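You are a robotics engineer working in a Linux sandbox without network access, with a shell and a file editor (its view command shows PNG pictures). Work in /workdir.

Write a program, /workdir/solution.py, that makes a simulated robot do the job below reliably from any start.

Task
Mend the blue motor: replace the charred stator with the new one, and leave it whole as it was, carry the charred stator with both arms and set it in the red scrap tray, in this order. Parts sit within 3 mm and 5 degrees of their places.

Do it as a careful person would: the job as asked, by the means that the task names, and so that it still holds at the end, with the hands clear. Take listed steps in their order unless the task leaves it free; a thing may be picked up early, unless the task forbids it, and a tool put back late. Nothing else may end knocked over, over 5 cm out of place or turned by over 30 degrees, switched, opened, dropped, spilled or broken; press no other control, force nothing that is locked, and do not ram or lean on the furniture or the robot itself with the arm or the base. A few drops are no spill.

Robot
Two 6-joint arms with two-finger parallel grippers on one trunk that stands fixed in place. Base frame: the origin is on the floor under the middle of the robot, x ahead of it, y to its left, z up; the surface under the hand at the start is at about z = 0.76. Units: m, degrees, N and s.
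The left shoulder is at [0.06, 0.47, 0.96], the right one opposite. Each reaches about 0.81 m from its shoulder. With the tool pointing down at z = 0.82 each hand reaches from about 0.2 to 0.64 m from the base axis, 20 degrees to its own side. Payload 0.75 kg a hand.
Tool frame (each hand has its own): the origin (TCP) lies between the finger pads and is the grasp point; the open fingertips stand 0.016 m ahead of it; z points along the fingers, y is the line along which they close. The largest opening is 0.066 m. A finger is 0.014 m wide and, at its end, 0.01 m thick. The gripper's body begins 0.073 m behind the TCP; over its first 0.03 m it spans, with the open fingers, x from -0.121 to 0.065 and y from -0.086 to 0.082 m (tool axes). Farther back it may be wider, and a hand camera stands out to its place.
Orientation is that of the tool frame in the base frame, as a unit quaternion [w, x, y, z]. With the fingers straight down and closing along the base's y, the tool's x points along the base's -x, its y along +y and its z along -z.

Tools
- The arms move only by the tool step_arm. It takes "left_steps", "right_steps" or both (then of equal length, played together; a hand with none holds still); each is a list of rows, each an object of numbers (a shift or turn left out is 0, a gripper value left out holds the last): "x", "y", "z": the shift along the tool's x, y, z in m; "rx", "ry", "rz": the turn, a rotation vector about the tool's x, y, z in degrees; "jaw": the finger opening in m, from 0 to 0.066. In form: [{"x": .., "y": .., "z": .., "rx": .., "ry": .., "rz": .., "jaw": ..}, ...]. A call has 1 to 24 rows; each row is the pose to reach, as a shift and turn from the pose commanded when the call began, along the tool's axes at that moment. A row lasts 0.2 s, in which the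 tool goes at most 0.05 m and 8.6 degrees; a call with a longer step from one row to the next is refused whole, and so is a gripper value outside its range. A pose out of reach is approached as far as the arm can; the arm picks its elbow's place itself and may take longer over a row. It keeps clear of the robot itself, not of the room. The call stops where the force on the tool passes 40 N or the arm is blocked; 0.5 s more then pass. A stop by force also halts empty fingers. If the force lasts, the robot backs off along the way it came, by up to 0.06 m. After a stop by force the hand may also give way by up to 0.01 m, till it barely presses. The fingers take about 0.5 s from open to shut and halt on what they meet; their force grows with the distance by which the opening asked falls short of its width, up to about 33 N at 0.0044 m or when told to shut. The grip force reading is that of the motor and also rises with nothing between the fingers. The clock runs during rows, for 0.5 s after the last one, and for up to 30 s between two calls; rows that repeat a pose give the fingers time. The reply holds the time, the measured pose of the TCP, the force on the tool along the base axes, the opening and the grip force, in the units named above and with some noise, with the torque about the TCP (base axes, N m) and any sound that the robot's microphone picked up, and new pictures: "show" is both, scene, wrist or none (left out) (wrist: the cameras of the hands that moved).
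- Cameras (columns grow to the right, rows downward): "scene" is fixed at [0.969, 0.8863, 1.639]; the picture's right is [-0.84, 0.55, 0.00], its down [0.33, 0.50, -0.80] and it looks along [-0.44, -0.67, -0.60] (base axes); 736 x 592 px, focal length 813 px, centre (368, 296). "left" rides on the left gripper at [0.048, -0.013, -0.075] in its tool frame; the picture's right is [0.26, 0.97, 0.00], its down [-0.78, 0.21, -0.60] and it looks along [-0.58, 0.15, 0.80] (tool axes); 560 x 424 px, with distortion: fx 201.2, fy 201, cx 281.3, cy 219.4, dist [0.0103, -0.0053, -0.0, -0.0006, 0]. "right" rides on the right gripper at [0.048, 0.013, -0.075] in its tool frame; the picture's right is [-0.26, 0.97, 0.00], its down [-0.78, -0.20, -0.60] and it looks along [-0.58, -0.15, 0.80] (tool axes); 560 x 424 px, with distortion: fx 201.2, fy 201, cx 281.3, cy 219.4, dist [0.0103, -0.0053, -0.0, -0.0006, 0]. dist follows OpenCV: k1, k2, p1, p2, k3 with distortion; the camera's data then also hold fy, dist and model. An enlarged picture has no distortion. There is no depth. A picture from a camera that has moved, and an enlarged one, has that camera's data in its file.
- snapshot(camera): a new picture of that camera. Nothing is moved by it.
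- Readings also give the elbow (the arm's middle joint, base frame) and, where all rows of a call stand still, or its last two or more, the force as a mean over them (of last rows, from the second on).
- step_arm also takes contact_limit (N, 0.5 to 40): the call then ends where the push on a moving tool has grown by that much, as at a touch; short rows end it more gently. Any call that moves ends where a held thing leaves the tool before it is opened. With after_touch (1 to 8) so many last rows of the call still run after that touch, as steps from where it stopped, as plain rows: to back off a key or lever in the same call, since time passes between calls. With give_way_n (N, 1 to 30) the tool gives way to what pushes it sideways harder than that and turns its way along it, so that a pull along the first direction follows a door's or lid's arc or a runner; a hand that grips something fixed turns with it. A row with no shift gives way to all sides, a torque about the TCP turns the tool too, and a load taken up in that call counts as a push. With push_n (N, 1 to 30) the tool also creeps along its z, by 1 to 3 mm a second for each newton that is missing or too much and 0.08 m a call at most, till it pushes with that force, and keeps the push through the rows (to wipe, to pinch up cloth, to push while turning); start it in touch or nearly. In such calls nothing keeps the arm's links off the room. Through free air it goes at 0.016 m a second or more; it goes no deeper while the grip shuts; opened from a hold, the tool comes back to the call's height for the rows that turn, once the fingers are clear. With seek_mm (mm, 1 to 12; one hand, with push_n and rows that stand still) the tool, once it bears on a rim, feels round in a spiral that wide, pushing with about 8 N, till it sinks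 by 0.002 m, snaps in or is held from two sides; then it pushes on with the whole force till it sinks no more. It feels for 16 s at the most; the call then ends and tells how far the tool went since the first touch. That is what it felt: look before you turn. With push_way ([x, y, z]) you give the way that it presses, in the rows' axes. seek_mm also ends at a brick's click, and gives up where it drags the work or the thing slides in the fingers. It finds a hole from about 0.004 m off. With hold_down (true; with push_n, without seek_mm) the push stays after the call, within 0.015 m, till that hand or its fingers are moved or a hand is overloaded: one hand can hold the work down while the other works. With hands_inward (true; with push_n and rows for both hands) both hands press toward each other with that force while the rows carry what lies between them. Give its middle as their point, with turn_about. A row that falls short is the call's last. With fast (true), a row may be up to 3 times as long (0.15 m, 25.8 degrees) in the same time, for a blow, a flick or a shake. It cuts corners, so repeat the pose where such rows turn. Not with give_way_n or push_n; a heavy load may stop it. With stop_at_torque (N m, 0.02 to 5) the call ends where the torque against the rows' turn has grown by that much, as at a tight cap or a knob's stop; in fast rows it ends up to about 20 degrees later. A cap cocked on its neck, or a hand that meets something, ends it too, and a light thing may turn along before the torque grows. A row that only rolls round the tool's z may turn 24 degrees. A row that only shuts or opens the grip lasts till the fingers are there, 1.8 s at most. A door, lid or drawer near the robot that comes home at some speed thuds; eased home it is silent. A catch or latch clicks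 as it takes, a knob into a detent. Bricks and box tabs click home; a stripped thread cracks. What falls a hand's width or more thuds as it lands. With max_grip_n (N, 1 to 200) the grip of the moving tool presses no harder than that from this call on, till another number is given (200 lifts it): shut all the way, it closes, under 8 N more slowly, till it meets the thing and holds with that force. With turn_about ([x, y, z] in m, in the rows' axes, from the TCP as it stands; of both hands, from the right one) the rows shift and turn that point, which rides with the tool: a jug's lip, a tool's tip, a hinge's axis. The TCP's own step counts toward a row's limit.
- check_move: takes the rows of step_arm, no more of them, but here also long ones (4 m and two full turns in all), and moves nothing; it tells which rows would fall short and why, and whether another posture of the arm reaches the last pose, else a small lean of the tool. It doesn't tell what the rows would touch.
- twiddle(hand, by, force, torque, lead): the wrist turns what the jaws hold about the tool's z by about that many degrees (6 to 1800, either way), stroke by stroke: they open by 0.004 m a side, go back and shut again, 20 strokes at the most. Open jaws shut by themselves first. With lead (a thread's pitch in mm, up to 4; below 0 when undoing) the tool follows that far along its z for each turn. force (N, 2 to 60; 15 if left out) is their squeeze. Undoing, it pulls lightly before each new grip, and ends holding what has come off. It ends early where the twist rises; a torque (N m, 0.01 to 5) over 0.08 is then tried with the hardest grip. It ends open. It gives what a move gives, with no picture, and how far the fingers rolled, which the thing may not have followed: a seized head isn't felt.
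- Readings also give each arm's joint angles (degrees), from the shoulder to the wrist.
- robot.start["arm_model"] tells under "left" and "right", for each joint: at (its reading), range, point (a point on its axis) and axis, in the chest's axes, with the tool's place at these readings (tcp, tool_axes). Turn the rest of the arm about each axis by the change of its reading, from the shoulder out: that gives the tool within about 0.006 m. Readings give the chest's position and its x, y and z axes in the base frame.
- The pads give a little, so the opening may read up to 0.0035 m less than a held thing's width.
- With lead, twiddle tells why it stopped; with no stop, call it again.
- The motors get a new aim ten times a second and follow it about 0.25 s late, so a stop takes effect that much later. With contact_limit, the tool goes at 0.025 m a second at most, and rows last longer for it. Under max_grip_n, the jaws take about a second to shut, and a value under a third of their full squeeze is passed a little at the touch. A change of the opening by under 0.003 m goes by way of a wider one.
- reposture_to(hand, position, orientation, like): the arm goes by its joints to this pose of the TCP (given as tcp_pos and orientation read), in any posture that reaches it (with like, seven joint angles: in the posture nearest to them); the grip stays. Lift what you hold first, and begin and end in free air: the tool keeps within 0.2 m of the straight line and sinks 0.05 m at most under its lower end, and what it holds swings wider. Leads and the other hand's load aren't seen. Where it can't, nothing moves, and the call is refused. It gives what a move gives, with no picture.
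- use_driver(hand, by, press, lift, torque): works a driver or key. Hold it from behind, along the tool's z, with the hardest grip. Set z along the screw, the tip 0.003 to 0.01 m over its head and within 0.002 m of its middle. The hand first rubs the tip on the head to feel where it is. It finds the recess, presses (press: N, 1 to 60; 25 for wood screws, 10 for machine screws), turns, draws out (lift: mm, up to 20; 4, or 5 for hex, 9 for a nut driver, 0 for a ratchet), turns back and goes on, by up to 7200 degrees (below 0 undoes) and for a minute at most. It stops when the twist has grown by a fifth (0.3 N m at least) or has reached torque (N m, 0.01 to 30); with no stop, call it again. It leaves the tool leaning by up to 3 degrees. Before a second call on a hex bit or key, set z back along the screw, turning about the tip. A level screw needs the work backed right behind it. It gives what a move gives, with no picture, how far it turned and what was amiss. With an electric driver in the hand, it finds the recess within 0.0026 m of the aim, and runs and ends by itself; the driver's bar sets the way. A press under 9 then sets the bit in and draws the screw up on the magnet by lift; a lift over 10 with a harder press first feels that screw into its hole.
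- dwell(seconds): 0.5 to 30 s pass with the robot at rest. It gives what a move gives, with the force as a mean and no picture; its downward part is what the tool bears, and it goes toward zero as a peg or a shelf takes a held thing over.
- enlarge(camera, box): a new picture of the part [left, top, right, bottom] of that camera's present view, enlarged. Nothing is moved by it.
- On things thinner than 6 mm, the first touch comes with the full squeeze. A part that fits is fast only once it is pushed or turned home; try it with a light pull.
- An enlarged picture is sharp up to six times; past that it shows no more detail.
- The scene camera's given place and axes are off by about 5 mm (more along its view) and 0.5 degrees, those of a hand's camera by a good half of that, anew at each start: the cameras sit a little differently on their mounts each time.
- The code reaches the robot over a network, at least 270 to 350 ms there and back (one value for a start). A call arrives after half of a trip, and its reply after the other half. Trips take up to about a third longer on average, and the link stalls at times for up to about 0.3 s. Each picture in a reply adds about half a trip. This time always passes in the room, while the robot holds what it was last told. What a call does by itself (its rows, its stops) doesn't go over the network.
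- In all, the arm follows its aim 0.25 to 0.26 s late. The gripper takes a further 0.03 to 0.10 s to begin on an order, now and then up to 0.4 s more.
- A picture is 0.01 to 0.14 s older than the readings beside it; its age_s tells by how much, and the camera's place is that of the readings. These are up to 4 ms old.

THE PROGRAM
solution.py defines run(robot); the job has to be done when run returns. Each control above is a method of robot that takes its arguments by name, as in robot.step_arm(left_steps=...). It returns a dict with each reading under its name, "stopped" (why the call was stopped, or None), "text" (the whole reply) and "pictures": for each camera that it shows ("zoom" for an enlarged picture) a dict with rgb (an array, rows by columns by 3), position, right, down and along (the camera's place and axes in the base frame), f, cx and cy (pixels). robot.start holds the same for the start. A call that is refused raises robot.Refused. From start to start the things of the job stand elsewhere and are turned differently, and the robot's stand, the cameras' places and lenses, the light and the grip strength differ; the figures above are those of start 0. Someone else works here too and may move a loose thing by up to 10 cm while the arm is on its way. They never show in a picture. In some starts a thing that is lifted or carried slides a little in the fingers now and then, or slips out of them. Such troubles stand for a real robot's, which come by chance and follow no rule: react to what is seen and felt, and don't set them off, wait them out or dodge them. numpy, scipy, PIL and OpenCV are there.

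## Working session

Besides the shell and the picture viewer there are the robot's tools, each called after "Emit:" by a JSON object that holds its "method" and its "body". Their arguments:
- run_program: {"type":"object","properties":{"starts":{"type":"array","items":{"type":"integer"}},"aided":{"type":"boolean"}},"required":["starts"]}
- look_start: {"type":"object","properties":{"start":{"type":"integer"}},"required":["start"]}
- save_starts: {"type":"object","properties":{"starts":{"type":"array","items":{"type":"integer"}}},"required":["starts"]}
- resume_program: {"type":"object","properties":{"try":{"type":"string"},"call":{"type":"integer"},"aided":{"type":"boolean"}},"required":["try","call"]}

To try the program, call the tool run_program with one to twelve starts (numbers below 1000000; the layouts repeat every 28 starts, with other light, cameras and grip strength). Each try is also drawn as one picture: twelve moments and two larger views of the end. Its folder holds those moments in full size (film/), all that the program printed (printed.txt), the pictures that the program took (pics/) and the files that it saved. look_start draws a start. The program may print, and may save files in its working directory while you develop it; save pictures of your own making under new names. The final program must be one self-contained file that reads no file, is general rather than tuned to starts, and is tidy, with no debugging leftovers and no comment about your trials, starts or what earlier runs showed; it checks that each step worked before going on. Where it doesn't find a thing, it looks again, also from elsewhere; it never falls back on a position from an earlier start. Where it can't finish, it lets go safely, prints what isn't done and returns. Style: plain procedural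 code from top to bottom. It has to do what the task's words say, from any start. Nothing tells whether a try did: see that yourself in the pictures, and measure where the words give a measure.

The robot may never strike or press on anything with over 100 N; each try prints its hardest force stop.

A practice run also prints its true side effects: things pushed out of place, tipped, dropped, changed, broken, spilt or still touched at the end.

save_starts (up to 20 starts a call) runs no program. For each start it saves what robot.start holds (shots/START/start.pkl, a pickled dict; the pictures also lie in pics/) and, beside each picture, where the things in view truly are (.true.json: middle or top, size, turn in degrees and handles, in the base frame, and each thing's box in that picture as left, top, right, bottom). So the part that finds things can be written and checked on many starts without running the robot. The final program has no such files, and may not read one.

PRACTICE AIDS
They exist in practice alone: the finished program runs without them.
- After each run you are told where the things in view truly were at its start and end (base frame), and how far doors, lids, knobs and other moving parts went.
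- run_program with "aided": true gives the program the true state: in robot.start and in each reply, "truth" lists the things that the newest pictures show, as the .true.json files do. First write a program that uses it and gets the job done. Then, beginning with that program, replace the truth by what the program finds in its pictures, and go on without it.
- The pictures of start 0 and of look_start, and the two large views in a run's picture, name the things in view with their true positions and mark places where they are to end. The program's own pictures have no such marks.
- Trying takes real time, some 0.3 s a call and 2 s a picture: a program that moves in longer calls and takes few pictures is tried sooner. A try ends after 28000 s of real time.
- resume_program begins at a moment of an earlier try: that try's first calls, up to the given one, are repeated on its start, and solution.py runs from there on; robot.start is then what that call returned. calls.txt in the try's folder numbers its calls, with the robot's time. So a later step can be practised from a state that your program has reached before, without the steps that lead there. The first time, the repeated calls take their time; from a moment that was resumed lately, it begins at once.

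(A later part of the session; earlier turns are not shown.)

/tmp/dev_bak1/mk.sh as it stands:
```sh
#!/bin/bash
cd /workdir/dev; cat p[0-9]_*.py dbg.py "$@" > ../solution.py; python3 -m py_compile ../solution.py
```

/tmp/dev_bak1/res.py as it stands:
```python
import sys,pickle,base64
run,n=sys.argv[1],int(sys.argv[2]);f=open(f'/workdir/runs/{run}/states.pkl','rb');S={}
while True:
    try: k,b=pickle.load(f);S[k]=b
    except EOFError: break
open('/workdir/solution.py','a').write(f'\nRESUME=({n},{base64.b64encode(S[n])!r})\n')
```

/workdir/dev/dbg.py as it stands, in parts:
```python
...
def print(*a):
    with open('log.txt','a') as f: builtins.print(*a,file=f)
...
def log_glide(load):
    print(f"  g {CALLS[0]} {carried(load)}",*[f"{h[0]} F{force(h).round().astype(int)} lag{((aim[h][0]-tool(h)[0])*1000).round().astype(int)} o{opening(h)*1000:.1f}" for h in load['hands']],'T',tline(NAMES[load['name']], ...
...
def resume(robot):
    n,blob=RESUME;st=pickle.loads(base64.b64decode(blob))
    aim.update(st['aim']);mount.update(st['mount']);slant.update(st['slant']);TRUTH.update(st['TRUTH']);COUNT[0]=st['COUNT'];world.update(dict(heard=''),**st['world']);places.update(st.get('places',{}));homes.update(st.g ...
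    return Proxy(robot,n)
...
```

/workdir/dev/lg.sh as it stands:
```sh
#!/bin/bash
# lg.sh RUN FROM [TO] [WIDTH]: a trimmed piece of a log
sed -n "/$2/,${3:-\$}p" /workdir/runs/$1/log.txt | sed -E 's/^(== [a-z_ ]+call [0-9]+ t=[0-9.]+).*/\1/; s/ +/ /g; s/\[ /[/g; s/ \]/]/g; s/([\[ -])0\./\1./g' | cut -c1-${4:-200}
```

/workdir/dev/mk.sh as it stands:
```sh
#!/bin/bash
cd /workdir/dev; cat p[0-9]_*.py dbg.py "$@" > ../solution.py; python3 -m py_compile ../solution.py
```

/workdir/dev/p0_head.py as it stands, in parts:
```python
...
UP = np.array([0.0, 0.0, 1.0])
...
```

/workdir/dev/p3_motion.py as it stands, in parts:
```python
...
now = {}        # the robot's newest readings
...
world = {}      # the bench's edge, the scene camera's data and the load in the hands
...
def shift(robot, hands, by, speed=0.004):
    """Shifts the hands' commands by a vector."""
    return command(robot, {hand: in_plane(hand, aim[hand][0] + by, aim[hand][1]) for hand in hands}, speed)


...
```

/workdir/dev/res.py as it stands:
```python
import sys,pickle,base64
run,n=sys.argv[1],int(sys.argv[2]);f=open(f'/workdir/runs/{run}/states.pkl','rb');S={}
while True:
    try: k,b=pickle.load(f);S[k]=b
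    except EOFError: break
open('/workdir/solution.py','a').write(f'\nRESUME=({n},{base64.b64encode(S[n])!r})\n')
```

```bash
cd /workdir; dev/lg.sh 034_start5 "== pop call" "/== open_motor call 94/" | head -24 | cut -c1-150; dev/lg.sh 034_start27 "== pop call" "/== open_motor call 99/" | head -24| cut -c1-150; for s in 1 9 11 16; do dev/lg.sh 034_start$s "== pop call" | grep -B2 -A5 "heard: pop" | cut -c1-120; done
```

```text
== pop call 80 t=119.4
 g 81 [.4884 -.1288 .7961] r F[3 3 -2] lag[0 0 11] o43.4 T top [.489 -.128 .796] y-94 t0 | bott [.489 -.128 .76] y-94 t0
 g 82 [.4864 -.1304 .796] r F[7 5 -3] lag[2 1 17] o43.4 T top [.487 -.13 .796] y-95 t0 | bott [.487 -.13 .76] y-95 t0
 g 83 [.484 -.1319 .7961] r F[4 4 -7] lag[5 3 23] o43.3 T top [.485 -.131 .796] y-95 t0 | bott [.485 -.131 .76] y-95 t0
 g 84 [.482 -.1336 .7963] r F[4 2 -11] lag[7 5 29] o43.3 T top [.482 -.133 .796] y-96 t0 | bott [.482 -.133 .76] y-96 t0
 g 85 [.4798 -.1351 .7967] r F[2 2 -14] lag[9 6 34] o42.9 T top [.48 -.135 .796] y-96 t0 | bott [.48 -.135 .76] y-96 t0
 g 86 [.4786 -.1367 .798] r F[4 2 -15] lag[10 8 39] o42.8 T top [.479 -.136 .796] y-98 t0 | bott [.479 -.136 .76] y-98 t0
 g 87 [.4779 -.1374 .8004] r F[4 2 -16] lag[11 8 43] o42.8 T top [.479 -.137 .796] y-99 t0 | bott [.479 -.137 .76] y-99 t0
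 g 88 [.4781 -.1374 .8038] r F[4 3 -17] lag[11 8 45] o42.6 T top [.479 -.137 .796] y-100 t0 | bott [.479 -.137 .76] y-100 t0
 STOP 131.0 stopped in row 5 (right hand): the force on the tool passed its limit at 40 N (the readings are from after the stop); the commanded pose i
 g 89 [.4789 -.1369 .8042] r F[-4 -3 -3] lag[0 0 0] o42.4 T top [.48 -.136 .796] y-102 t0 | bott [.48 -.136 .76] y-102 t0
 g 90 [.4714 -.143 .8053] r F[23 19 -21] lag[7 6 51] o42.4 T top [.472 -.142 .796] y-104 t0 | bott [.472 -.142 .76] y-104 t0
 STOP 135.8 stopped in row 5 (right hand): the held thing left the tool; the commanded pose is now the measured one
 g 91 [.473 -.1423 .8167] r F[-6 -5 -1] lag[0 0 0] o14.5 T top [.472 -.142 .796] y-104 t0 | bott [.472 -.142 .76] y-104 t0
Trouble: the cover slipped out of the fingers
== open_motor call 94 t=140.9
== pop call 114 t=168.8
 g 115 [.4881 -.1308 .7958] r F[8 6 -1] lag[0 0 11] o43.0 T top [.486 -.129 .796] y-102 t0 | bott [.486 -.129 .76] y-102 t0
 g 116 [.4857 -.132 .7959] r F[5 4 -4] lag[2 1 17] o43.0 T top [.484 -.131 .796] y-101 t0 | bott [.485 -.131 .76] y-101 t0
 g 117 [.4838 -.1337 .7962] r F[8 7 -8] lag[4 3 23] o42.8 T top [.483 -.132 .796] y-100 t0 | bott [.483 -.132 .76] y-100 t0
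 g 118 [.481 -.1355 .7962] r F[4 4 -10] lag[7 5 29] o42.7 T top [.481 -.134 .796] y-98 t0 | bott [.481 -.134 .76] y-98 t0
 g 119 [.4791 -.1369 .7964] r F[4 4 -13] lag[9 6 35] o42.4 T top [.479 -.135 .796] y-97 t0 | bott [.479 -.135 .76] y-97 t0
 g 120 [.4768 -.1387 .7968] r F[0 1 -18] lag[11 8 40] o42.4 T top [.477 -.137 .796] y-96 t0 | bott [.477 -.137 .76] y-96 t0
 TEXT 177.3 heard: pop
== pop call 86 t=136.5
 g 87 [.4391 -.1418 .797] r F[6 7 1] lag[0 0 10] o43.7 T top [.443 -.134 .796] y-93 t0 | bott [.443 -.134 .76] y-93 t0
 g 88 [.4375 -.1426 .7969] r F[5 4 -6] lag[2 1 16] o43.7 T top [.442 -.135 .796] y-93 t0 | bott [.442 -.135 .76] y-93 t0
 g 89 [.4351 -.1444 .7968] r F[5 4 -9] lag[4 3 22] o43.7 T top [.439 -.137 .796] y-93 t0 | bott [.439 -.137 .76] y-93 t0
 g 90 [.4326 -.1466 .7971] r F[3 3 -13] lag[7 5 28] o43.7 T top [.437 -.139 .796] y-93 t0 | bott [.437 -.139 .76] y-93 t0
 g 91 [.4304 -.1484 .7973] r F[2 2 -15] lag[9 7 34] o43.7 T top [.435 -.141 .796] y-93 t0 | bott [.435 -.141 .76] y-93 t0
 g 92 [.4296 -.1492 .8001] r F[-2 0 -18] lag[10 8 37] o43.7 T top [.434 -.142 .796] y-93 t0 | bott [.434 -.142 .76] y-93 t0
 g 93 [.4297 -.1493 .8037] r F[1 1 -19] lag[9 8 39] o44.0 T top [.434 -.142 .796] y-93 t0 | bott [.434 -.142 .76] y-93 t0
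 g 94 [.4299 -.1487 .8044] r F[26 23 -16] lag[9 7 61] o43.9 T top [.434 -.142 .796] y-93 t0 | bott [.434 -.142 .76] y-93 t0
 STOP 148.4 stopped in row 2 (right hand): the force on the tool passed its limit at 40 N (the readings are from after the stop); the commanded pose i
 g 95 [.4297 -.1488 .8044] r F[-3 -2 -3] lag[0 0 0] o43.8 T top [.434 -.142 .796] y-93 t0 | bott [.434 -.142 .76] y-93 t0
 STOP 151.2 stopped in row 10 (right hand): the held thing left the tool; the commanded pose is now the measured one
 g 96 [.4277 -.1523 .8294] r F[0 -2 -1] lag[0 0 0] o14.5 T top [.428 -.147 .796] y-93 t0 | bott [.428 -.147 .76] y-93 t0
Trouble: the cover slipped out of the fingers
== open_motor call 99 t=156.3
== pop call 119 t=184.5
 g 120 [.4374 -.143 .7961] r F[9 8 -2] lag[0 0 11] o42.5 T top [.442 -.137 .796] y-93 t0 | bott [.442 -.137 .76] y-93 t0
 g 121 [.4353 -.1446 .7959] r F[6 4 -6] lag[2 1 17] o42.5 T top [.44 -.139 .796] y-93 t0 | bott [.44 -.139 .76] y-93 t0
 g 122 [.4328 -.1467 .7962] r F[3 4 -12] lag[4 4 23] o42.0 T top [.437 -.141 .796] y-93 t0 | bott [.437 -.141 .76] y-93 t0
 g 123 [.4304 -.1484 .7964] r F[0 0 -14] lag[7 5 29] o42.0 T top [.435 -.143 .796] y-93 t0 | bott [.435 -.143 .76] y-93 t0
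 g 124 [.4288 -.1499 .7978] r F[-1 0 -16] lag[8 7 33] o42.0 T top [.434 -.144 .796] y-93 t0 | bott [.434 -.144 .76] y-93 t0
 g 125 [.4278 -.1511 .7989] r F[2 2 -18] lag[9 8 38] o42.0 T top [.432 -.145 .796] y-93 t0 | bott [.432 -.145 .76] y-93 t0
 g 126 [.4276 -.151 .8019] r F[2 2 -18] lag[9 8 41] o42.0 T top [.432 -.145 .796] y-93 t0 | bott [.432 -.145 .76] y-93 t0
 STOP 195.4 stopped in row 5 (right hand): the force on the tool passed its limit at 40 N (the readings are from after the stop); the commanded pose i
 g 83 [.4393 -.1421 .7966] r F[-2 0 -8] lag[5 3 16] o43.5 T top [.435 -.14 .796] y-85 t0 | bott [.436 -.14 .76] y-85 t0
 g 84 [.4375 -.1438 .7969] r F[0 0 -11] lag[7 4 22] o43.5 T top [.434 -.141 .796] y-85 t0 | bott [.434 -.141 .76] y-85 t
 TEXT 126.0 heard: pop
 g 85 [.4349 -.146 .7971] r F[-3 -2 -16] lag[9 7 28] o43.5 T top [.431 -.144 .796] y-85 t0 | bott [.431 -.144 .76] y-85 
 g 86 [.4357 -.1457 .8013] r F[0 0 -9] lag[9 6 30] o43.5 T top [.431 -.144 .8] y-85 t0 | bott [.431 -.144 .76] y-85 t0
 g 87 [.4391 -.144 .831] r F[7 7 -7] lag[5 5 25] o43.5 T top [.436 -.14 .83] y-89 t4 | bott [.431 -.144 .76] y-85 t0
 g 88 [.4354 -.1458 .8545] r F[1 0 -8] lag[6 5 26] o43.5 T top [.433 -.143 .854] y-89 t4 | bott [.431 -.144 .76] y-85 t0
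 g 89 [.4358 -.143 .8944] r F[2 1 -8] lag[5 2 28] o43.5 T top [.434 -.14 .893] y-89 t4 | bott [.431 -.144 .76] y-85 t0
 g 86 [.4823 -.1358 .7972] r F[1 0 -13] lag[7 6 28] o43.8 T top [.481 -.136 .796] y-98 t0 | bott [.481 -.136 .76] y-98 t
 g 87 [.4806 -.1373 .7969] r F[2 0 -15] lag[8 7 34] o43.7 T top [.479 -.138 .796] y-98 t0 | bott [.479 -.138 .76] y-98 t
 TEXT 135.8 heard: pop
 g 88 [.4799 -.1377 .803] r F[-1 0 -10] lag[9 8 34] o43.7 T top [.478 -.138 .802] y-99 t0 | bott [.477 -.139 .76] y-99 t
 g 89 [.4855 -.1347 .8317] r F[8 7 -4] lag[4 5 28] o43.7 T top [.486 -.134 .83] y-100 t5 | bott [.477 -.139 .76] y-99 t0
 g 90 [.4806 -.1372 .8528] r F[2 0 -8] lag[6 6 31] o43.7 T top [.481 -.137 .852] y-101 t4 | bott [.477 -.139 .76] y-99 t
 g 91 [.4828 -.1328 .8965] r F[2 2 -8] lag[4 1 31] o43.7 T top [.483 -.133 .895] y-101 t4 | bott [.477 -.139 .76] y-99 t
 g 92 [.4833 -.1341 .9308] r F[2 2 -8] lag[2 0 31] o43.7 T top [.484 -.135 .93] y-101 t4 | bott [.477 -.139 .76] y-99 t0
 g 84 [.4264 -.1433 .797] r F[2 5 -9] lag[13 -5 22] o42.4 T top [.43 -.142 .796] y-89 t0 | bott [.43 -.142 .76] y-89 t0
 g 85 [.426 -.1475 .7976] r F[-1 2 -13] lag[13 -1 27] o42.4 T top [.429 -.147 .796] y-89 t0 | bott [.429 -.146 .76] y-89
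 TEXT 137.2 heard: pop
 g 86 [.4255 -.1507 .7987] r F[-3 0 -6] lag[14 2 32] o42.5 T top [.429 -.15 .797] y-89 t0 | bott [.428 -.149 .76] y-89 t
 g 87 [.4283 -.1504 .8076] r F[-1 1 -9] lag[11 2 29] o42.5 T top [.431 -.149 .805] y-89 t0 | bott [.429 -.149 .76] y-89 
 g 88 [.4319 -.1502 .8323] r F[9 8 -5] lag[5 2 23] o42.5 T top [.437 -.148 .83] y-91 t4 | bott [.429 -.149 .76] y-89 t0
 g 89 [.4266 -.1517 .8535] r F[0 0 -8] lag[7 3 26] o42.5 T top [.431 -.15 .851] y-91 t4 | bott [.429 -.149 .76] y-89 t0
 g 90 [.4291 -.1521 .8947] r F[1 0 -8] lag[4 4 27] o42.5 T top [.433 -.15 .892] y-91 t3 | bott [.429 -.149 .76] y-89 t0
 g 131 [.5124 -.119 .7962] r F[2 3 -15] lag[10 7 41] o42.5 T top [.514 -.108 .796] y-112 t0 | bott [.514 -.108 .76] y-11
 g 132 [.5104 -.1207 .7967] r F[0 0 -19] lag[12 8 46] o42.5 T top [.512 -.109 .796] y-112 t0 | bott [.512 -.109 .76] y-1
 TEXT 202.3 heard: pop
 g 133 [.5128 -.1189 .8124] r F[2 1 -9] lag[10 7 37] o42.5 T top [.514 -.107 .812] y-112 t1 | bott [.512 -.109 .76] y-11
 g 134 [.5153 -.1179 .8305] r F[9 8 -4] lag[6 5 32] o42.5 T top [.518 -.105 .831] y-114 t6 | bott [.512 -.109 .76] y-112
 g 135 [.5115 -.119 .8523] r F[2 3 -8] lag[7 4 36] o42.5 T top [.515 -.107 .853] y-115 t5 | bott [.512 -.109 .76] y-112 
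 g 136 [.513 -.1193 .8974] r F[3 2 -8] lag[4 3 34] o42.5 T top [.517 -.108 .898] y-115 t5 | bott [.512 -.109 .76] y-112 
 g 137 [.5126 -.1184 .9315] r F[3 1 -7] lag[3 1 34] o42.5 T top [.517 -.107 .932] y-115 t5 | bott [.512 -.109 .76] y-112
```

```bash
cd /workdir; for r in 1 5 9 11 16 27; do grep -m1 "^hub" runs/034_start$r/log.txt | cut -c1-140; done; cat > dev/e17.py <<'E'
def run(robot):
    robot=resume(robot);load=world['load'];log_glide(load);print(now['right_gripper_force'],now['right_wrist_torque'])
    for k in range(3):
        shift(robot,['right'],UP*(0.040 if k==0 else 0.006),0.04);log_glide(load);print(now['right_gripper_force'],now['right_wrist_torque'])
        if 'pop' in world['heard']: break
E
dev/mk.sh e17.py; python3 dev/res.py 034_start27 86
```

```text
hub r t=109.0 p=[ 0.524 -0.183  0.844] a=[-7  0  0] F=[-5 -4 16] o=0.0435 lag=[-3  2 -9] w=63
hub r t=108.9 p=[ 0.5215 -0.2041  0.8421] a=[-14   0   0] F=[ 2  1 16] o=0.0439 lag=[-3 -1 -8] w=55
hub r t=110.4 p=[ 0.5371 -0.2563  0.8455] a=[-14   0   0] F=[-6 -3 16] o=0.0438 lag=[ -2  -1 -10] w=46
hub r t=108.8 p=[ 0.5161 -0.3453  0.8431] a=[-7  0  0] F=[ 3  1 15] o=0.0426 lag=[-4 -2 -6] w=52
hub r t=174.6 p=[ 0.5864 -0.2741  0.8436] a=[-23  -1   0] F=[ 0 -1 16] o=0.0431 lag=[-4  2 -8] w=39
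hub r t=121.0 p=[ 0.5025 -0.2525  0.8436] a=[-7  0  0] F=[-1 -1 20] o=0.0437 lag=[ -4   0 -11] w=52
```

Emit:
{"method": "resume_program", "body": {"try": "034_start27", "call": 86, "aided": true}}

```text
start 27: the program ran to its end; ended at 136 s after 3 calls; force stops 0; side effects: none; picture: runs/035_start27/film.png
truly, at the start (base frame, m): blue fan bottom cover middle [0.497, -0.254, 0.778], turned -94.0 degrees; new stator middle [0.463, -0.056, 0.853], turned -88.0 degrees; blue fan top cover middle [0.497, -0.254, 0.818], turned -94.0 degrees; charred stator middle [0.497, -0.254, 0.837], turned -94.0 degrees; scrap top [0.53, 0.188, 0.764], turned -102.0 degrees; stator rest middle [0.463, -0.056, 0.775], turned -88.0 degrees; red scrap tray middle [0.53, 0.188, 0.777], turned -102.0 degrees; tare key middle [0.704, -0.242, 0.781], slid to -0.0 (shut 0.0, open 0.002); grey fan top cover middle [0.758, -0.478, 0.833], turned 130.0 degrees; grey fan stator middle [0.758, -0.478, 0.853], turned 130.0 degrees; grey fan bottom cover middle [0.758, -0.478, 0.794], turned 130.0 degrees
truly, at the end (base frame, m): blue fan bottom cover middle [0.431, -0.144, 0.778], turned -95.0 degrees; new stator middle [0.555, 0.001, 0.853], turned -79.0 degrees; blue fan top cover middle [0.431, -0.144, 0.818], turned -95.0 degrees; charred stator middle [0.431, -0.144, 0.837], turned -95.0 degrees; scrap top [0.531, 0.295, 0.764], turned -101.0 degrees; stator rest middle [0.554, 0.001, 0.775], turned -85.0 degrees; tare key middle [0.704, -0.242, 0.781], slid to -0.0 (shut 0.0, open 0.002); red scrap tray middle [0.531, 0.295, 0.777], turned -101.0 degrees; wire brush middle [0.685, 0.07, 0.78], turned 87.0 degrees; paint brush middle [0.75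, 0.03, 0.768], turned 98.0 degrees; wire scale middle [0.794, -0.275, 0.777], turned 70.0 degrees; fan canopy middle [0.835, -0.167, 0.785], turned 90.0 degrees
truly, parts that move: tare key slides from 0 (shut) to 2 (open) mm: -0 at the start, -0 to -0 on the way, -0 at the end
```

```bash
cd /workdir; cat runs/035_start27/log.txt | cut -c1-170; ls runs/034_start27/pics | grep right.png | tr '\n' ' '
```

```text
  g 86 [ 0.4392 -0.1407  0.7968] r F[5 6 8] lag[ 0 -1  4] o43.9 T top  [ 0.443 -0.133  0.796] y-93 t0 | bott [ 0.443 -0.133  0.76 ] y-93 t0
20.7 [-0.76, -0.05, -0.17]
  g 87 [ 0.428  -0.1496  0.7984] r F[  4   3 -19] lag[11  8 43] o43.6 T top  [ 0.432 -0.143  0.796] y-93 t0 | bott [ 0.432 -0.143  0.76 ] y-93 t0
21.0 [0.2, -0.22, 0.05]
  g 88 [ 0.4284 -0.1496  0.8016] r F[  5   5 -19] lag[11  8 45] o43.8 T top  [ 0.431 -0.143  0.796] y-94 t0 | bott [ 0.432 -0.143  0.76 ] y-94 t0
20.0 [0.18, -0.21, 0.07]
  g 89 [ 0.4285 -0.1497  0.8038] r F[  9   7 -21] lag[11  8 49] o43.5 T top  [ 0.431 -0.144  0.796] y-95 t0 | bott [ 0.431 -0.144  0.76 ] y-95 t0
19.7 [0.16, -0.27, 0.05]
000_right.png 011_right.png 015_right.png 080_right.png 082_right.png 084_right.png 127_right.png 129_right.png 131_right.png 165_right.png 167_right.png 169_right.png 212_right.png 215_right.png 218_right.png 257_right.png 260_right.png 264_right.png 302_right.png 305_right.png 308_right.png 341_right.png 343_right.png 344_right.png 357_right.png 358_right.png 367_right.png 369_right.png 370_right.png 380_right.png 382_right.png 383_right.png 392_right.png 394_right.png 395_right.png 405_right.png 407_right.png 408_right.png 417_right.png 420_right.png 421_right.png 430_right.png 432_right.png 433_right.png 
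```

```bash
cd /workdir; ls dev; wc -l dev/p*.py dev/dbg.py; cat dev/mk.sh; cat dev/p0*.py dev/p1*.py
```

```text
dbg.py
e0.py
e1.py
e10.py
e11.py
e12.py
e13.py
e14.py
e15.py
e16.py
e17.py
e2.py
e3.py
e4.py
e5.py
e6.py
e7.py
e8.py
e9.py
edge.py
f1.py
f2.py
g1.py
io_.py
lg.sh
ls.sh
m1.png
m2.png
mk.sh
mont.py
p0_head.py
p1_vision.py
p2_camera.py
p3_motion.py
p4_look.py
p5_hands.py
p6_job.py
res.py
st.sh
t1.py
t2.py
t3.py
t4.py
t5.py
t6.py
t7.py
t8.py
tab.py
vt.py
x1.py
x2.py
x3.py
x4.py
x5.py
x6.py
x7.py
x8.py
x9.py
xlib.py
   10 dev/p0_head.py
  398 dev/p1_vision.py
   24 dev/p2_camera.py
  188 dev/p3_motion.py
  123 dev/p4_look.py
  239 dev/p5_hands.py
  364 dev/p6_job.py
   57 dev/dbg.py
 1403 total
#!/bin/bash
cd /workdir/dev; cat p[0-9]_*.py dbg.py "$@" > ../solution.py; python3 -m py_compile ../solution.py
"""Mend the blue fan motor and take the charred stator to the scrap tray with both arms."""
import re

import cv2
import numpy as np
from scipy.ndimage import gaussian_filter1d, minimum_filter1d
from scipy.spatial.transform import Rotation

UP = np.array([0.0, 0.0, 1.0])
BENCH = 0.76


# ---------------------------------------------------------------- geometry
# A pose is a pair (point, rotation matrix). A part's origin is the middle of its foot.

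def unit(v):
    return v / (np.linalg.norm(v, axis=-1, keepdims=True) + 1e-12)


def spin(vector):
    return Rotation.from_rotvec(vector).as_matrix()


def about_z(degrees):
    return spin(UP * np.radians(degrees))


def swing(a, b):
    """The smallest rotation that takes the direction a to the direction b."""
    axis = np.cross(a, b)
    return spin(unit(axis) * np.arctan2(np.linalg.norm(axis), a @ b))


def compose(a, b):
    return a[0] + a[1] @ b[0], a[1] @ b[1]


def inverse(a):
    return -a[1].T @ a[0], a[1].T


def angle_between(a, b):
    return np.degrees(np.arccos(np.clip(unit(a) @ unit(b), -1, 1)))


def wrap(degrees, period=360):
    return (degrees + period / 2) % period - period / 2


def heading(v):
    return np.degrees(np.arctan2(v[1], v[0]))


def flat(v):
    return np.array([v[0], v[1], 0.0])


def project(cam, points):
    d = points - cam["position"]
    depth = np.maximum(d @ cam["along"], 1e-3)
    x, y = d @ cam["right"] / depth, d @ cam["down"] / depth
    if "dist" in cam:
        k1, k2, p1, p2, _ = cam["dist"]
        r2 = np.minimum(x * x + y * y, 4.0)
        gain = 1 + k1 * r2 + k2 * r2 * r2
        x, y = (x * gain + 2 * p1 * x * y + p2 * (r2 + 2 * x * x),
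                y * gain + p1 * (r2 + 2 * y * y) + 2 * p2 * x * y)
    return np.stack([cam["cx"] + cam["f"] * x, cam["cy"] + cam.get("fy", cam["f"]) * y], -1)


def sample(image, uv):
    """Bilinear values of an image at pixel places of any shape; zero outside it."""
    points = uv.reshape(-1, 2).astype(np.float32)
    count = len(points)
    padded = np.zeros((-(-max(count, 1) // 1024) * 1024, 2), np.float32)
    padded[:count] = points
    values = cv2.remap(image, padded.reshape(-1, 1024, 2), None, cv2.INTER_LINEAR)
    return values.reshape((-1,) + image.shape[2:])[:count].reshape(uv.shape[:-1] + image.shape[2:])


# ---------------------------------------------------------------- the parts' shapes
# circles: (radius, height, weight); walls: (radius, bottom, top, weight);
# solid: cones (bottom, top, lower radius, upper radius) that hide what lies behind;
# paint: rings (radius, height, colour, weight) that show that colour (or, weighted below zero, don't).

COVER = dict(
    circles=[(0.0975, 0.005, 1), (0.098, 0.0005, 0.5), (0.0855, 0.0125, 0.7), (0.086, 0.005, 0.5),
             (0.049, 0.027, 1), (0.0215, 0.0435, 2), (0.022, 0.0325, 1), (0.010, 0.044, 3)],
    walls=[(0.022, 0.033, 0.043, 1)],
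    solid=[(0, 0.005, 0.098, 0.098), (0.005, 0.0125, 0.086, 0.086), (0.0125, 0.027, 0.086, 0.049),
           (0.027, 0.0325, 0.049, 0.022), (0.0325, 0.044, 0.022, 0.022)],
    paint=[(0.092, 0.005, "blue", 1), (0.075, 0.017, "blue", 1), (0.058, 0.024, "blue", 1),
           (0.036, 0.030, "blue", 1), (0.112, 0.005, "blue", -1)])
SHAFT_IN_COVER = dict(circles=[(0.007, 0.1135, 3)], walls=[(0.0075, 0.046, 0.112, 1.5)],
                      solid=[(0.044, 0.114, 0.0075, 0.0075)], paint=[])
MOTOR = {key: COVER[key] + SHAFT_IN_COVER[key] for key in COVER}
HOUSING = dict(
    circles=[(0.097, 0.036, 1), (0.098, 0.0325, 0.5), (0.0815, 0.0435, 1), (0.070, 0.045, 1)],
    walls=[],
    solid=[(0, 0.022, 0.03, 0.086), (0.022, 0.032, 0.086, 0.086), (0.032, 0.036, 0.098, 0.098),
           (0.036, 0.045, 0.082, 0.082)],
    paint=[(0.075, 0.045, "pink", 3), (0.090, 0.036, "pink", -1), (0.062, 0.045, "pink", -1)])
STATOR = dict(
    circles=[(0.0675, 0.037, 1), (0.0675, 0.019, 0.7), (0.049, 0.042, 0.5), (0.016, 0.068, 2),
             (0.016, 0.058, 1), (0.007, 0.1445, 3)],
    walls=[(0.0075, 0.072, 0.143, 2), (0.016, 0.059, 0.067, 1), (0.0675, 0.02, 0.036, 1)],
    solid=[(0, 0.019, 0.016, 0.016), (0.019, 0.037, 0.0675, 0.0675), (0.037, 0.042, 0.064, 0.061),
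           (0.058, 0.068, 0.016, 0.016), (0.042, 0.145, 0.0075, 0.0075)],
    paint=[(0.057, 0.042, "copper", 1), (0.041, 0.041, "copper", 2), (0.026, 0.038, "copper", -1),
           (0.08, 0.037, "copper", -1)])


def square(half_x, half_y, height, weight, corner=0.0):
    """The four sides of a level rectangle, as lines that stop short of its corners."""
    return [line for side in (-1, 1) for line in (
        ((side * half_x, corner - half_y, height), (side * half_x, half_y - corner, height), weight),
        ((corner - half_x, side * half_y, height), (half_x - corner, side * half_y, height), weight))]


def frame(half_x, half_y, height):
    """Points along the sides of a level rectangle."""
    return np.concatenate([np.linspace(a, b, 9)[:-1] for a, b, _ in square(half_x, half_y, height, 0, 0.01)])


TRAY = dict(
    circles=[], walls=[], solid=[], paint=[], blocks=[(0.1, 0.095, 0, 0.035)],
    lines=square(0.1, 0.095, 0.035, 1, 0.015) + square(0.0985, 0.0935, 0.002, 1, 0.015),
    patches=[(frame(0.096, 0.091, 0.034), "red", 1), (frame(0.101, 0.096, 0.008), "red", 1),
             (frame(0.05, 0.05, 0.035), "red", 0.5), (frame(0.105, 0.1, 0), "red", -1),
             (frame(0.105, 0.1, 0.037), "red", -1)])
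REST = dict(
    circles=[(0.0165, 0.03, 2)], walls=[], solid=[], paint=[], blocks=[(0.05, 0.05, 0, 0.03)],
    lines=square(0.05, 0.05, 0.03, 1) + square(0.05, 0.05, 0.001, 0.5),
    patches=[(frame(0.043, 0.043, 0.03), "wood", 1), (frame(0.028, 0.028, 0.03), "wood", 0.5),
             (frame(0.056, 0.056, 0), "wood", -1), (frame(0.056, 0.056, 0.032), "wood", -1)])


def circle(radius, height, count):
    a = np.linspace(0, 2 * np.pi, count, endpoint=False)
    return (np.stack([radius * np.cos(a), radius * np.sin(a), np.full(count, height)], 1),
            np.stack([-np.sin(a), np.cos(a), np.zeros(count)], 1))


def hidden_by(shape, pose, points, eye):
    """Which of the points a part hides from the eye."""
    points, eye = (points - pose[0]) @ pose[1], (eye - pose[0]) @ pose[1]
    way = eye - points
    length = np.linalg.norm(way, axis=1, keepdims=True)
    steps = np.minimum(np.arange(0.002, 0.24, 0.002)[None], length)
    ray = points[:, None] + steps[..., None] * (way / length)[:, None]
    r, z = np.hypot(ray[..., 0], ray[..., 1]), ray[..., 2]
    inside = np.zeros(r.shape, bool)
    for z0, z1, r0, r1 in shape["solid"]:
        inside |= (z > z0) & (z < z1 - 0.0007) & (r < r0 + (r1 - r0) * (z - z0) / (z1 - z0) - 0.0007)
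    for half_x, half_y, z0, z1 in shape.get("blocks", []):
        inside |= ((abs(ray[..., 0]) < half_x - 0.001) & (abs(ray[..., 1]) < half_y - 0.001)
                   & (z > z0) & (z < z1 - 0.001))
    return inside.any(1)


def visible(view, shape, pose, local, others):
    world = pose[0] + local @ pose[1].T
    eye = view["position"]
    seen = (sample(view["clear"], project(view, world)) > 0.99) & ((world - eye) @ view["along"] > 0.015)
    for other_shape, other_pose in [(shape, pose)] + list(others):
        seen &= ~hidden_by(other_shape, other_pose, world, eye)
    return seen


def outline(view, shape, pose, others=()):
    """Points, tangents and weights of the part's edges that this view shows."""
    eye = (view["position"] - pose[0]) @ pose[1]
    pieces = []
    for radius, height, weight in shape["circles"]:
        pieces.append(circle(radius, height, int(14 + radius * 750)) + (weight,))
    lines = list(shape.get("lines", []))
    for radius, z0, z1, weight in shape["walls"]:
        distance = np.hypot(eye[0], eye[1])
        if distance > radius * 1.5:
            for side in (-1, 1):
                a = np.arctan2(eye[1], eye[0]) + side * np.arccos(radius / distance)
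                x, y = radius * np.cos(a), radius * np.sin(a)
                lines.append(((x, y, z0), (x, y, z1), weight))
    for a, b, weight in lines:
        a, b = np.array(a), np.array(b)
        count = int(3 + np.linalg.norm(b - a) / shape.get("pitch", 0.005))
        pieces.append((np.linspace(a, b, count), np.tile(unit(b - a), (count, 1)), weight))
    points, tangents = (np.concatenate([piece[k] for piece in pieces]) for k in (0, 1))
    weights = np.concatenate([np.full(len(piece[0]), float(piece[2])) for piece in pieces])
    seen = visible(view, shape, pose, points, others)
    return points[seen], tangents[seen], weights[seen]


def paint_points(view, shape, pose, others=()):
    """Points of the part that this view shows, with each one's colour index and weight."""
    rings = [(circle(radius, height, 36)[0], colour, weight) for radius, height, colour, weight in shape["paint"]]
    rings += shape.get("patches", [(np.zeros((0, 3)), "red", 0)])
    points = np.concatenate([ring[0] for ring in rings])
    colours = np.concatenate([np.full(len(ring[0]), ring[1]) for ring in rings])
    weights = np.concatenate([np.full(len(ring[0]), float(ring[2])) for ring in rings])
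    seen = visible(view, shape, pose, points + UP * 0.002, others)
    if "blocks" in shape:
        world = placed(pose, points)
        seen &= (weights > 0) | ~hidden_by(shape, pose, world, 2 * world - view["position"])
    return points[seen], colours[seen], weights[seen]


# ---------------------------------------------------------------- pictures
# Colours: (hue in degrees, hue spread, least and greatest saturation).

COLOURS = dict(blue=(213, 16, 0.25, 1.0), pink=(352, 20, 0.14, 0.58), copper=(20, 12, 0.42, 1.0),
               red=(4, 12, 0.33, 1.0), wood=(33, 9, 0.42, 1.0), lead=(356, 11, 0.45, 1.0))


def prepare(picture):
    """A picture with the maps that the fitting needs."""
    view = dict(picture)
    rgb = picture["rgb"].astype(np.float32) / 255
    view["tone"] = cv2.GaussianBlur(np.sqrt(rgb + 0.01), (0, 0), 0.7)
    dx, dy = cv2.Sobel(view["tone"], -1, 1, 0) / 8, cv2.Sobel(view["tone"], -1, 0, 1) / 8
    xx, yy, xy = (dx * dx).sum(2), (dy * dy).sum(2), (dx * dy).sum(2)
    strength = cv2.GaussianBlur(xx + yy, (0, 0), 1.5) + 0.012 ** 2
    view["edges"] = np.dstack([xx - yy, 2 * xy]) / strength[..., None]
    smooth = cv2.GaussianBlur(rgb, (0, 0), 1.0)
    hue, saturation, value = cv2.split(cv2.cvtColor(smooth, cv2.COLOR_RGB2HSV))
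    for colour, (middle, spread, low, high) in COLOURS.items():
        view[colour] = (np.clip(2 - abs(wrap(hue - middle)) / spread * 1.3, 0, 1)
                        * np.clip((saturation - low) / 0.1 + 0.5, 0, 1)
                        * np.clip((high - saturation) / 0.1 + 0.5 + (high == 1), 0, 1)
                        * np.clip(value / 0.1 - 0.5, 0, 1))
    view["clear"] = np.zeros(rgb.shape[:2], np.float32)
    view["clear"][2:-2, 2:-2] = 1
    return view


def blurred(view, name, blur):
    if (name, blur) not in view:
        view[name, blur] = cv2.GaussianBlur(view[name], (0, 0), blur)
    return view[name, blur]


def nudge(pose, steps):
    """Poses shifted by steps[..., :3] and turned by steps[..., 3:] about the part's middle."""
    turn = spin(steps[..., 3:]) @ pose[1]
    return pose[0] + (pose[1][:, 2] - turn[..., 2]) * 0.04 + steps[..., :3], turn


def placed(poses, local):
    return poses[0][..., None, :] + local @ np.swapaxes(poses[1], -1, -2)


def pixel_slopes(view, pose, steps, points):
    """Where points of a nudged part lie in the picture, and how they move with each further step."""
    uv = project(view, placed(nudge(pose, steps + np.eye(7, 6, -1) * 1e-5), points))
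    return uv[0], (uv[1:] - uv[0]) / 1e-5


def edge_normals(view, pose, points, tangents):
    along = project(view, placed(pose, points + tangents * 1e-4)) - project(view, placed(pose, points))
    return unit(along)[:, ::-1] * [1, -1]


def doubt(view, pose, shift, rise, lean, aim, turn=0):
    """Covariance of a part's pose: its own shift, rise (m), lean and turn, and the camera's aim (degrees)."""
    arm = np.cross(pose[0] + UP * 0.04 - view["position"], np.eye(3))
    camera = np.vstack([arm, np.eye(3)]) * np.radians(aim)
    own = np.r_[shift, shift, rise, np.radians([lean, lean, turn])] + 1e-5
    return camera @ camera.T + np.diag(own ** 2)


def search(view, shape, pose, cover, others=()):
    """The nudge of a guessed pose that suits the picture best, by an annealed random search."""
    random = np.random.default_rng(0)
    prior, parents, reach, rounds = np.linalg.inv(cover), np.zeros((1, 6)), None, 0
    while reach is None or reach > 0.8:
        if rounds % 3 == 0:
            centre = parents[0]
            points, tangents, weights = outline(view, shape, nudge(pose, centre), others)
            spots, colours, tints = paint_points(view, shape, nudge(pose, centre), others)
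            if len(points) < 12:
                break
            uv, slopes = pixel_slopes(view, pose, centre, np.vstack([points, spots]))
            n, count = edge_normals(view, nudge(pose, centre), points, tangents), len(points)
            facing = np.stack([n[:, 0] ** 2 - n[:, 1] ** 2, 2 * n[:, 0] * n[:, 1]], 1) * weights[:, None]
            across = (slopes[:, :count] * n).sum(-1)
            metric = across * weights @ across.T / weights.sum()
            reach = reach or 2 * np.sqrt(np.trace(metric @ cover)) + 1
        spread = np.linalg.cholesky(np.linalg.inv(prior * (1 + 0.3 * rounds) + metric / reach ** 2))
        size = 1500 if rounds < 3 else 500
        steps = parents[random.integers(len(parents), size=size)] + random.standard_normal((size, 6)) @ spread.T
        steps[:len(parents)] = parents
        moved = (uv.ravel() + (steps - centre) @ slopes.reshape(6, -1)).reshape(size, -1, 2)
        blur = int(np.clip(2 ** np.round(np.log2(reach * 0.35)), 1, 8))
        score = (sample(blurred(view, "edges", blur), moved[:, :count]).reshape(size, -1) @ facing.ravel()
                 * blur ** 0.7 / max(weights.sum(), 30))
        for colour in set(colours):
            pick = np.flatnonzero(colours == colour)
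            score += (sample(blurred(view, colour, blur), moved[:, count + pick]) @ tints[pick]
                      / max(tints[tints > 0].sum(), 20))
        score -= 0.004 * (steps @ prior * steps).sum(1)
        parents = steps[np.argsort(-score)[:16]]
        reach, rounds = reach * 0.72, rounds + 1
    return parents[0]


def edge_offsets(view, uv, normals, reach):
    """How far along its normal each point's edge lies, in pixels, and how clear it is."""
    t = np.arange(-reach - 1.0, reach + 1.01, 0.5)
    line = uv[:, None] + t[None, :, None] * normals[:, None]
    side = normals[:, None, ::-1] * [1, -1]
    tone = sum(sample(view["tone"], line + k * side) for k in (-1.5, 0, 1.5)) / 3
    slope = np.linalg.norm(tone[:, 2:] - tone[:, :-2], axis=-1)
    before, at, after = slope[:, :-2], slope[:, 1:-1], slope[:, 2:]
    t = t[2:-2]
    merit = np.where((at >= before) & (at > after), np.sqrt(at) * np.exp(-(t / reach) ** 2), 0)
    rows, k = np.arange(len(uv)), merit.argmax(1)
    before, at, after = before[rows, k], at[rows, k], after[rows, k]
    offset = t[k] + 0.25 * np.clip((after - before) / (2 * at - before - after + 1e-9), -1, 1)
    return offset, np.where(merit[rows, k] > 0, np.clip(at / 0.02 - 0.3, 0, 1), 0)


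def fit(view, shape, guess, cover, others=()):
    """A part's pose in a picture, with the share of its edges and of its paint that bear it out."""
    total, prior, share = search(view, shape, guess, cover, others), np.linalg.inv(cover), 0.0
    pose = nudge(guess, total)
    scale = np.clip(view["f"] / np.linalg.norm(pose[0] + UP * 0.04 - view["position"]) / 1800, 1, 2)
    points, tangents, weights = outline(view, shape, pose, others)
    if len(points) < 12:
        return pose, 0.0, 0.0
    for reach in (3, 3, 2, 2):
        uv, slopes = pixel_slopes(view, guess, total, points)
        normals = edge_normals(view, pose, points, tangents)
        offset, clear = edge_offsets(view, uv, normals, np.round(reach * scale))
        across, step = (slopes * normals).sum(-1), np.zeros(6)
        for _ in range(4):
            miss = (offset - step @ across) / scale
            w = weights * clear / (1 + (miss / (0.3 * reach)) ** 2) / (3 * scale) ** 2
            step = np.linalg.solve(across * w @ across.T + prior, across * w @ offset - prior @ total)
        total = total + step
        pose = nudge(guess, total)
        share = (weights * clear) @ (abs(miss) < 1.0) / max(weights.sum(), 40)
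    spots, colours, tints = paint_points(view, shape, pose, others)
    uv = project(view, placed(pose, spots))
    paint = sum(sample(view[colour], uv[colours == colour]) @ tints[colours == colour] for colour in set(colours))
    return pose, float(share), float(paint / max(tints[tints > 0].sum(), 20))


def round_about(view, image, pose, radius, height):
    """An image's values on a ring of a part, for every half degree."""
    return sample(image, project(view, placed(pose, circle(radius, height, 720)[0])))


def ring_blur(values, degrees):
    return gaussian_filter1d(values, 2 * degrees, mode="wrap")


def turn_by_holes(view, shape, pose, others=()):
    """How far a cover or the housing is turned from a pose, by the three holes in its flange, and how clearly."""
    height, tone, dark = 0.036 if shape is HOUSING else 0.005, np.log(view["tone"].mean(-1)), []
    for radius in (0.09, 0.091, 0.092):
        on, outside = (ring_blur(round_about(view, tone, pose, r, height), 0.5) for r in (radius, radius + 0.004))
        dark.append(np.minimum.reduce([np.roll(on, 6), np.roll(on, -6), outside + 0.05]) - on)
    seen = visible(view, shape, pose, circle(0.091, height + 0.001, 720)[0], others)
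    score = ring_blur((np.clip(np.max(dark, 0), 0, None) * seen).reshape(3, -1).sum(0), 0.5)
    rival = np.roll(score, -score.argmax())[12:-12].max()
    return wrap(score.argmax() / 2 - 90, 120), score.max() / (rival + 0.01)


def turn_by_leads(view, pose, others=()):
    """How far a stator is turned from a pose, by its fourteen coils and its two red leads, and how clearly."""
    copper = round_about(view, view["copper"], pose, 0.058, 0.043)
    seen = visible(view, STATOR, pose, circle(0.058, 0.044, 720)[0], others)
    wave = (copper - copper.mean()) * seen @ np.exp(14j * np.radians(np.arange(720) / 2))
    turns, score = (np.angle(-wave, deg=True) + 360 * np.arange(14)) / 14, np.zeros(14)
    for radius, height, spread in ((0.03, 0.046, 16), (0.035, 0.047, 15), (0.04, 0.047, 14.5), (0.044, 0.046, 14)):
        seen = minimum_filter1d(visible(view, STATOR, pose, circle(radius, height, 720)[0], others), 21, mode="wrap")
        red = np.clip(ring_blur(round_about(view, view["lead"], pose, radius, height), 3) * 4, 0, 1)
        for side in (-1, 1):
            score += (red - 0.5 * seen)[np.round(2 * (turns + side * spread)).astype(int) % 720]
    return wrap(turns[score.argmax()]), np.diff(np.sort(score))[-1]


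def likely_places(view, shape, height):
    """The places on the bench where a part's colours show best, the best first."""
    feet = np.stack(np.meshgrid(np.arange(0.32, 0.74, 0.006), np.arange(-0.6, 0.5, 0.006), height), -1).reshape(-1, 3)
    whole = dict(view, clear=np.ones_like(view["clear"]))
    middle = view["position"] + view["along"] * (height - view["position"][2]) / view["along"][2]
    spots, colours, tints = paint_points(whole, shape, (middle, about_z(90)))
    uv = project(view, feet[:, None] + spots @ about_z(90).T)
    score = sum(sample(view[colour], uv[:, colours == colour]) @ tints[colours == colour] for colour in set(colours))
    places = []
    while len(places) < 3 and score.max() > 0.12 * tints[tints > 0].sum():
        places.append(feet[score.argmax()])
        score[np.linalg.norm(feet - places[-1], axis=1) < 0.08] = 0
    return places


def bench_edge(view):
    """The x of the bench's near edge: the line across the picture with dark floor on one side of it."""
    x, y = np.meshgrid(np.arange(0.28, 0.56, 0.002), np.arange(-0.5, 0.35, 0.01), indexing="ij")
    best = (0, None)
    for slope in np.arange(-0.04, 0.041, 0.005):
        uv = project(view, np.stack([x + slope * y, y, np.full(x.shape, BENCH)], -1))
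        tone, seen = sample(view["tone"], uv).min(-1), sample(view["clear"], uv) > 0.99
        step = (np.clip(tone[4:] - tone[:-4], 0, 0.3) * seen[4:] * seen[:-4]).sum(1)
        step = np.convolve(step, [1, 2, 1], "same")
        best = max(best, (step.max(), x[step.argmax() + 2, 0]))
    return best[1]
```

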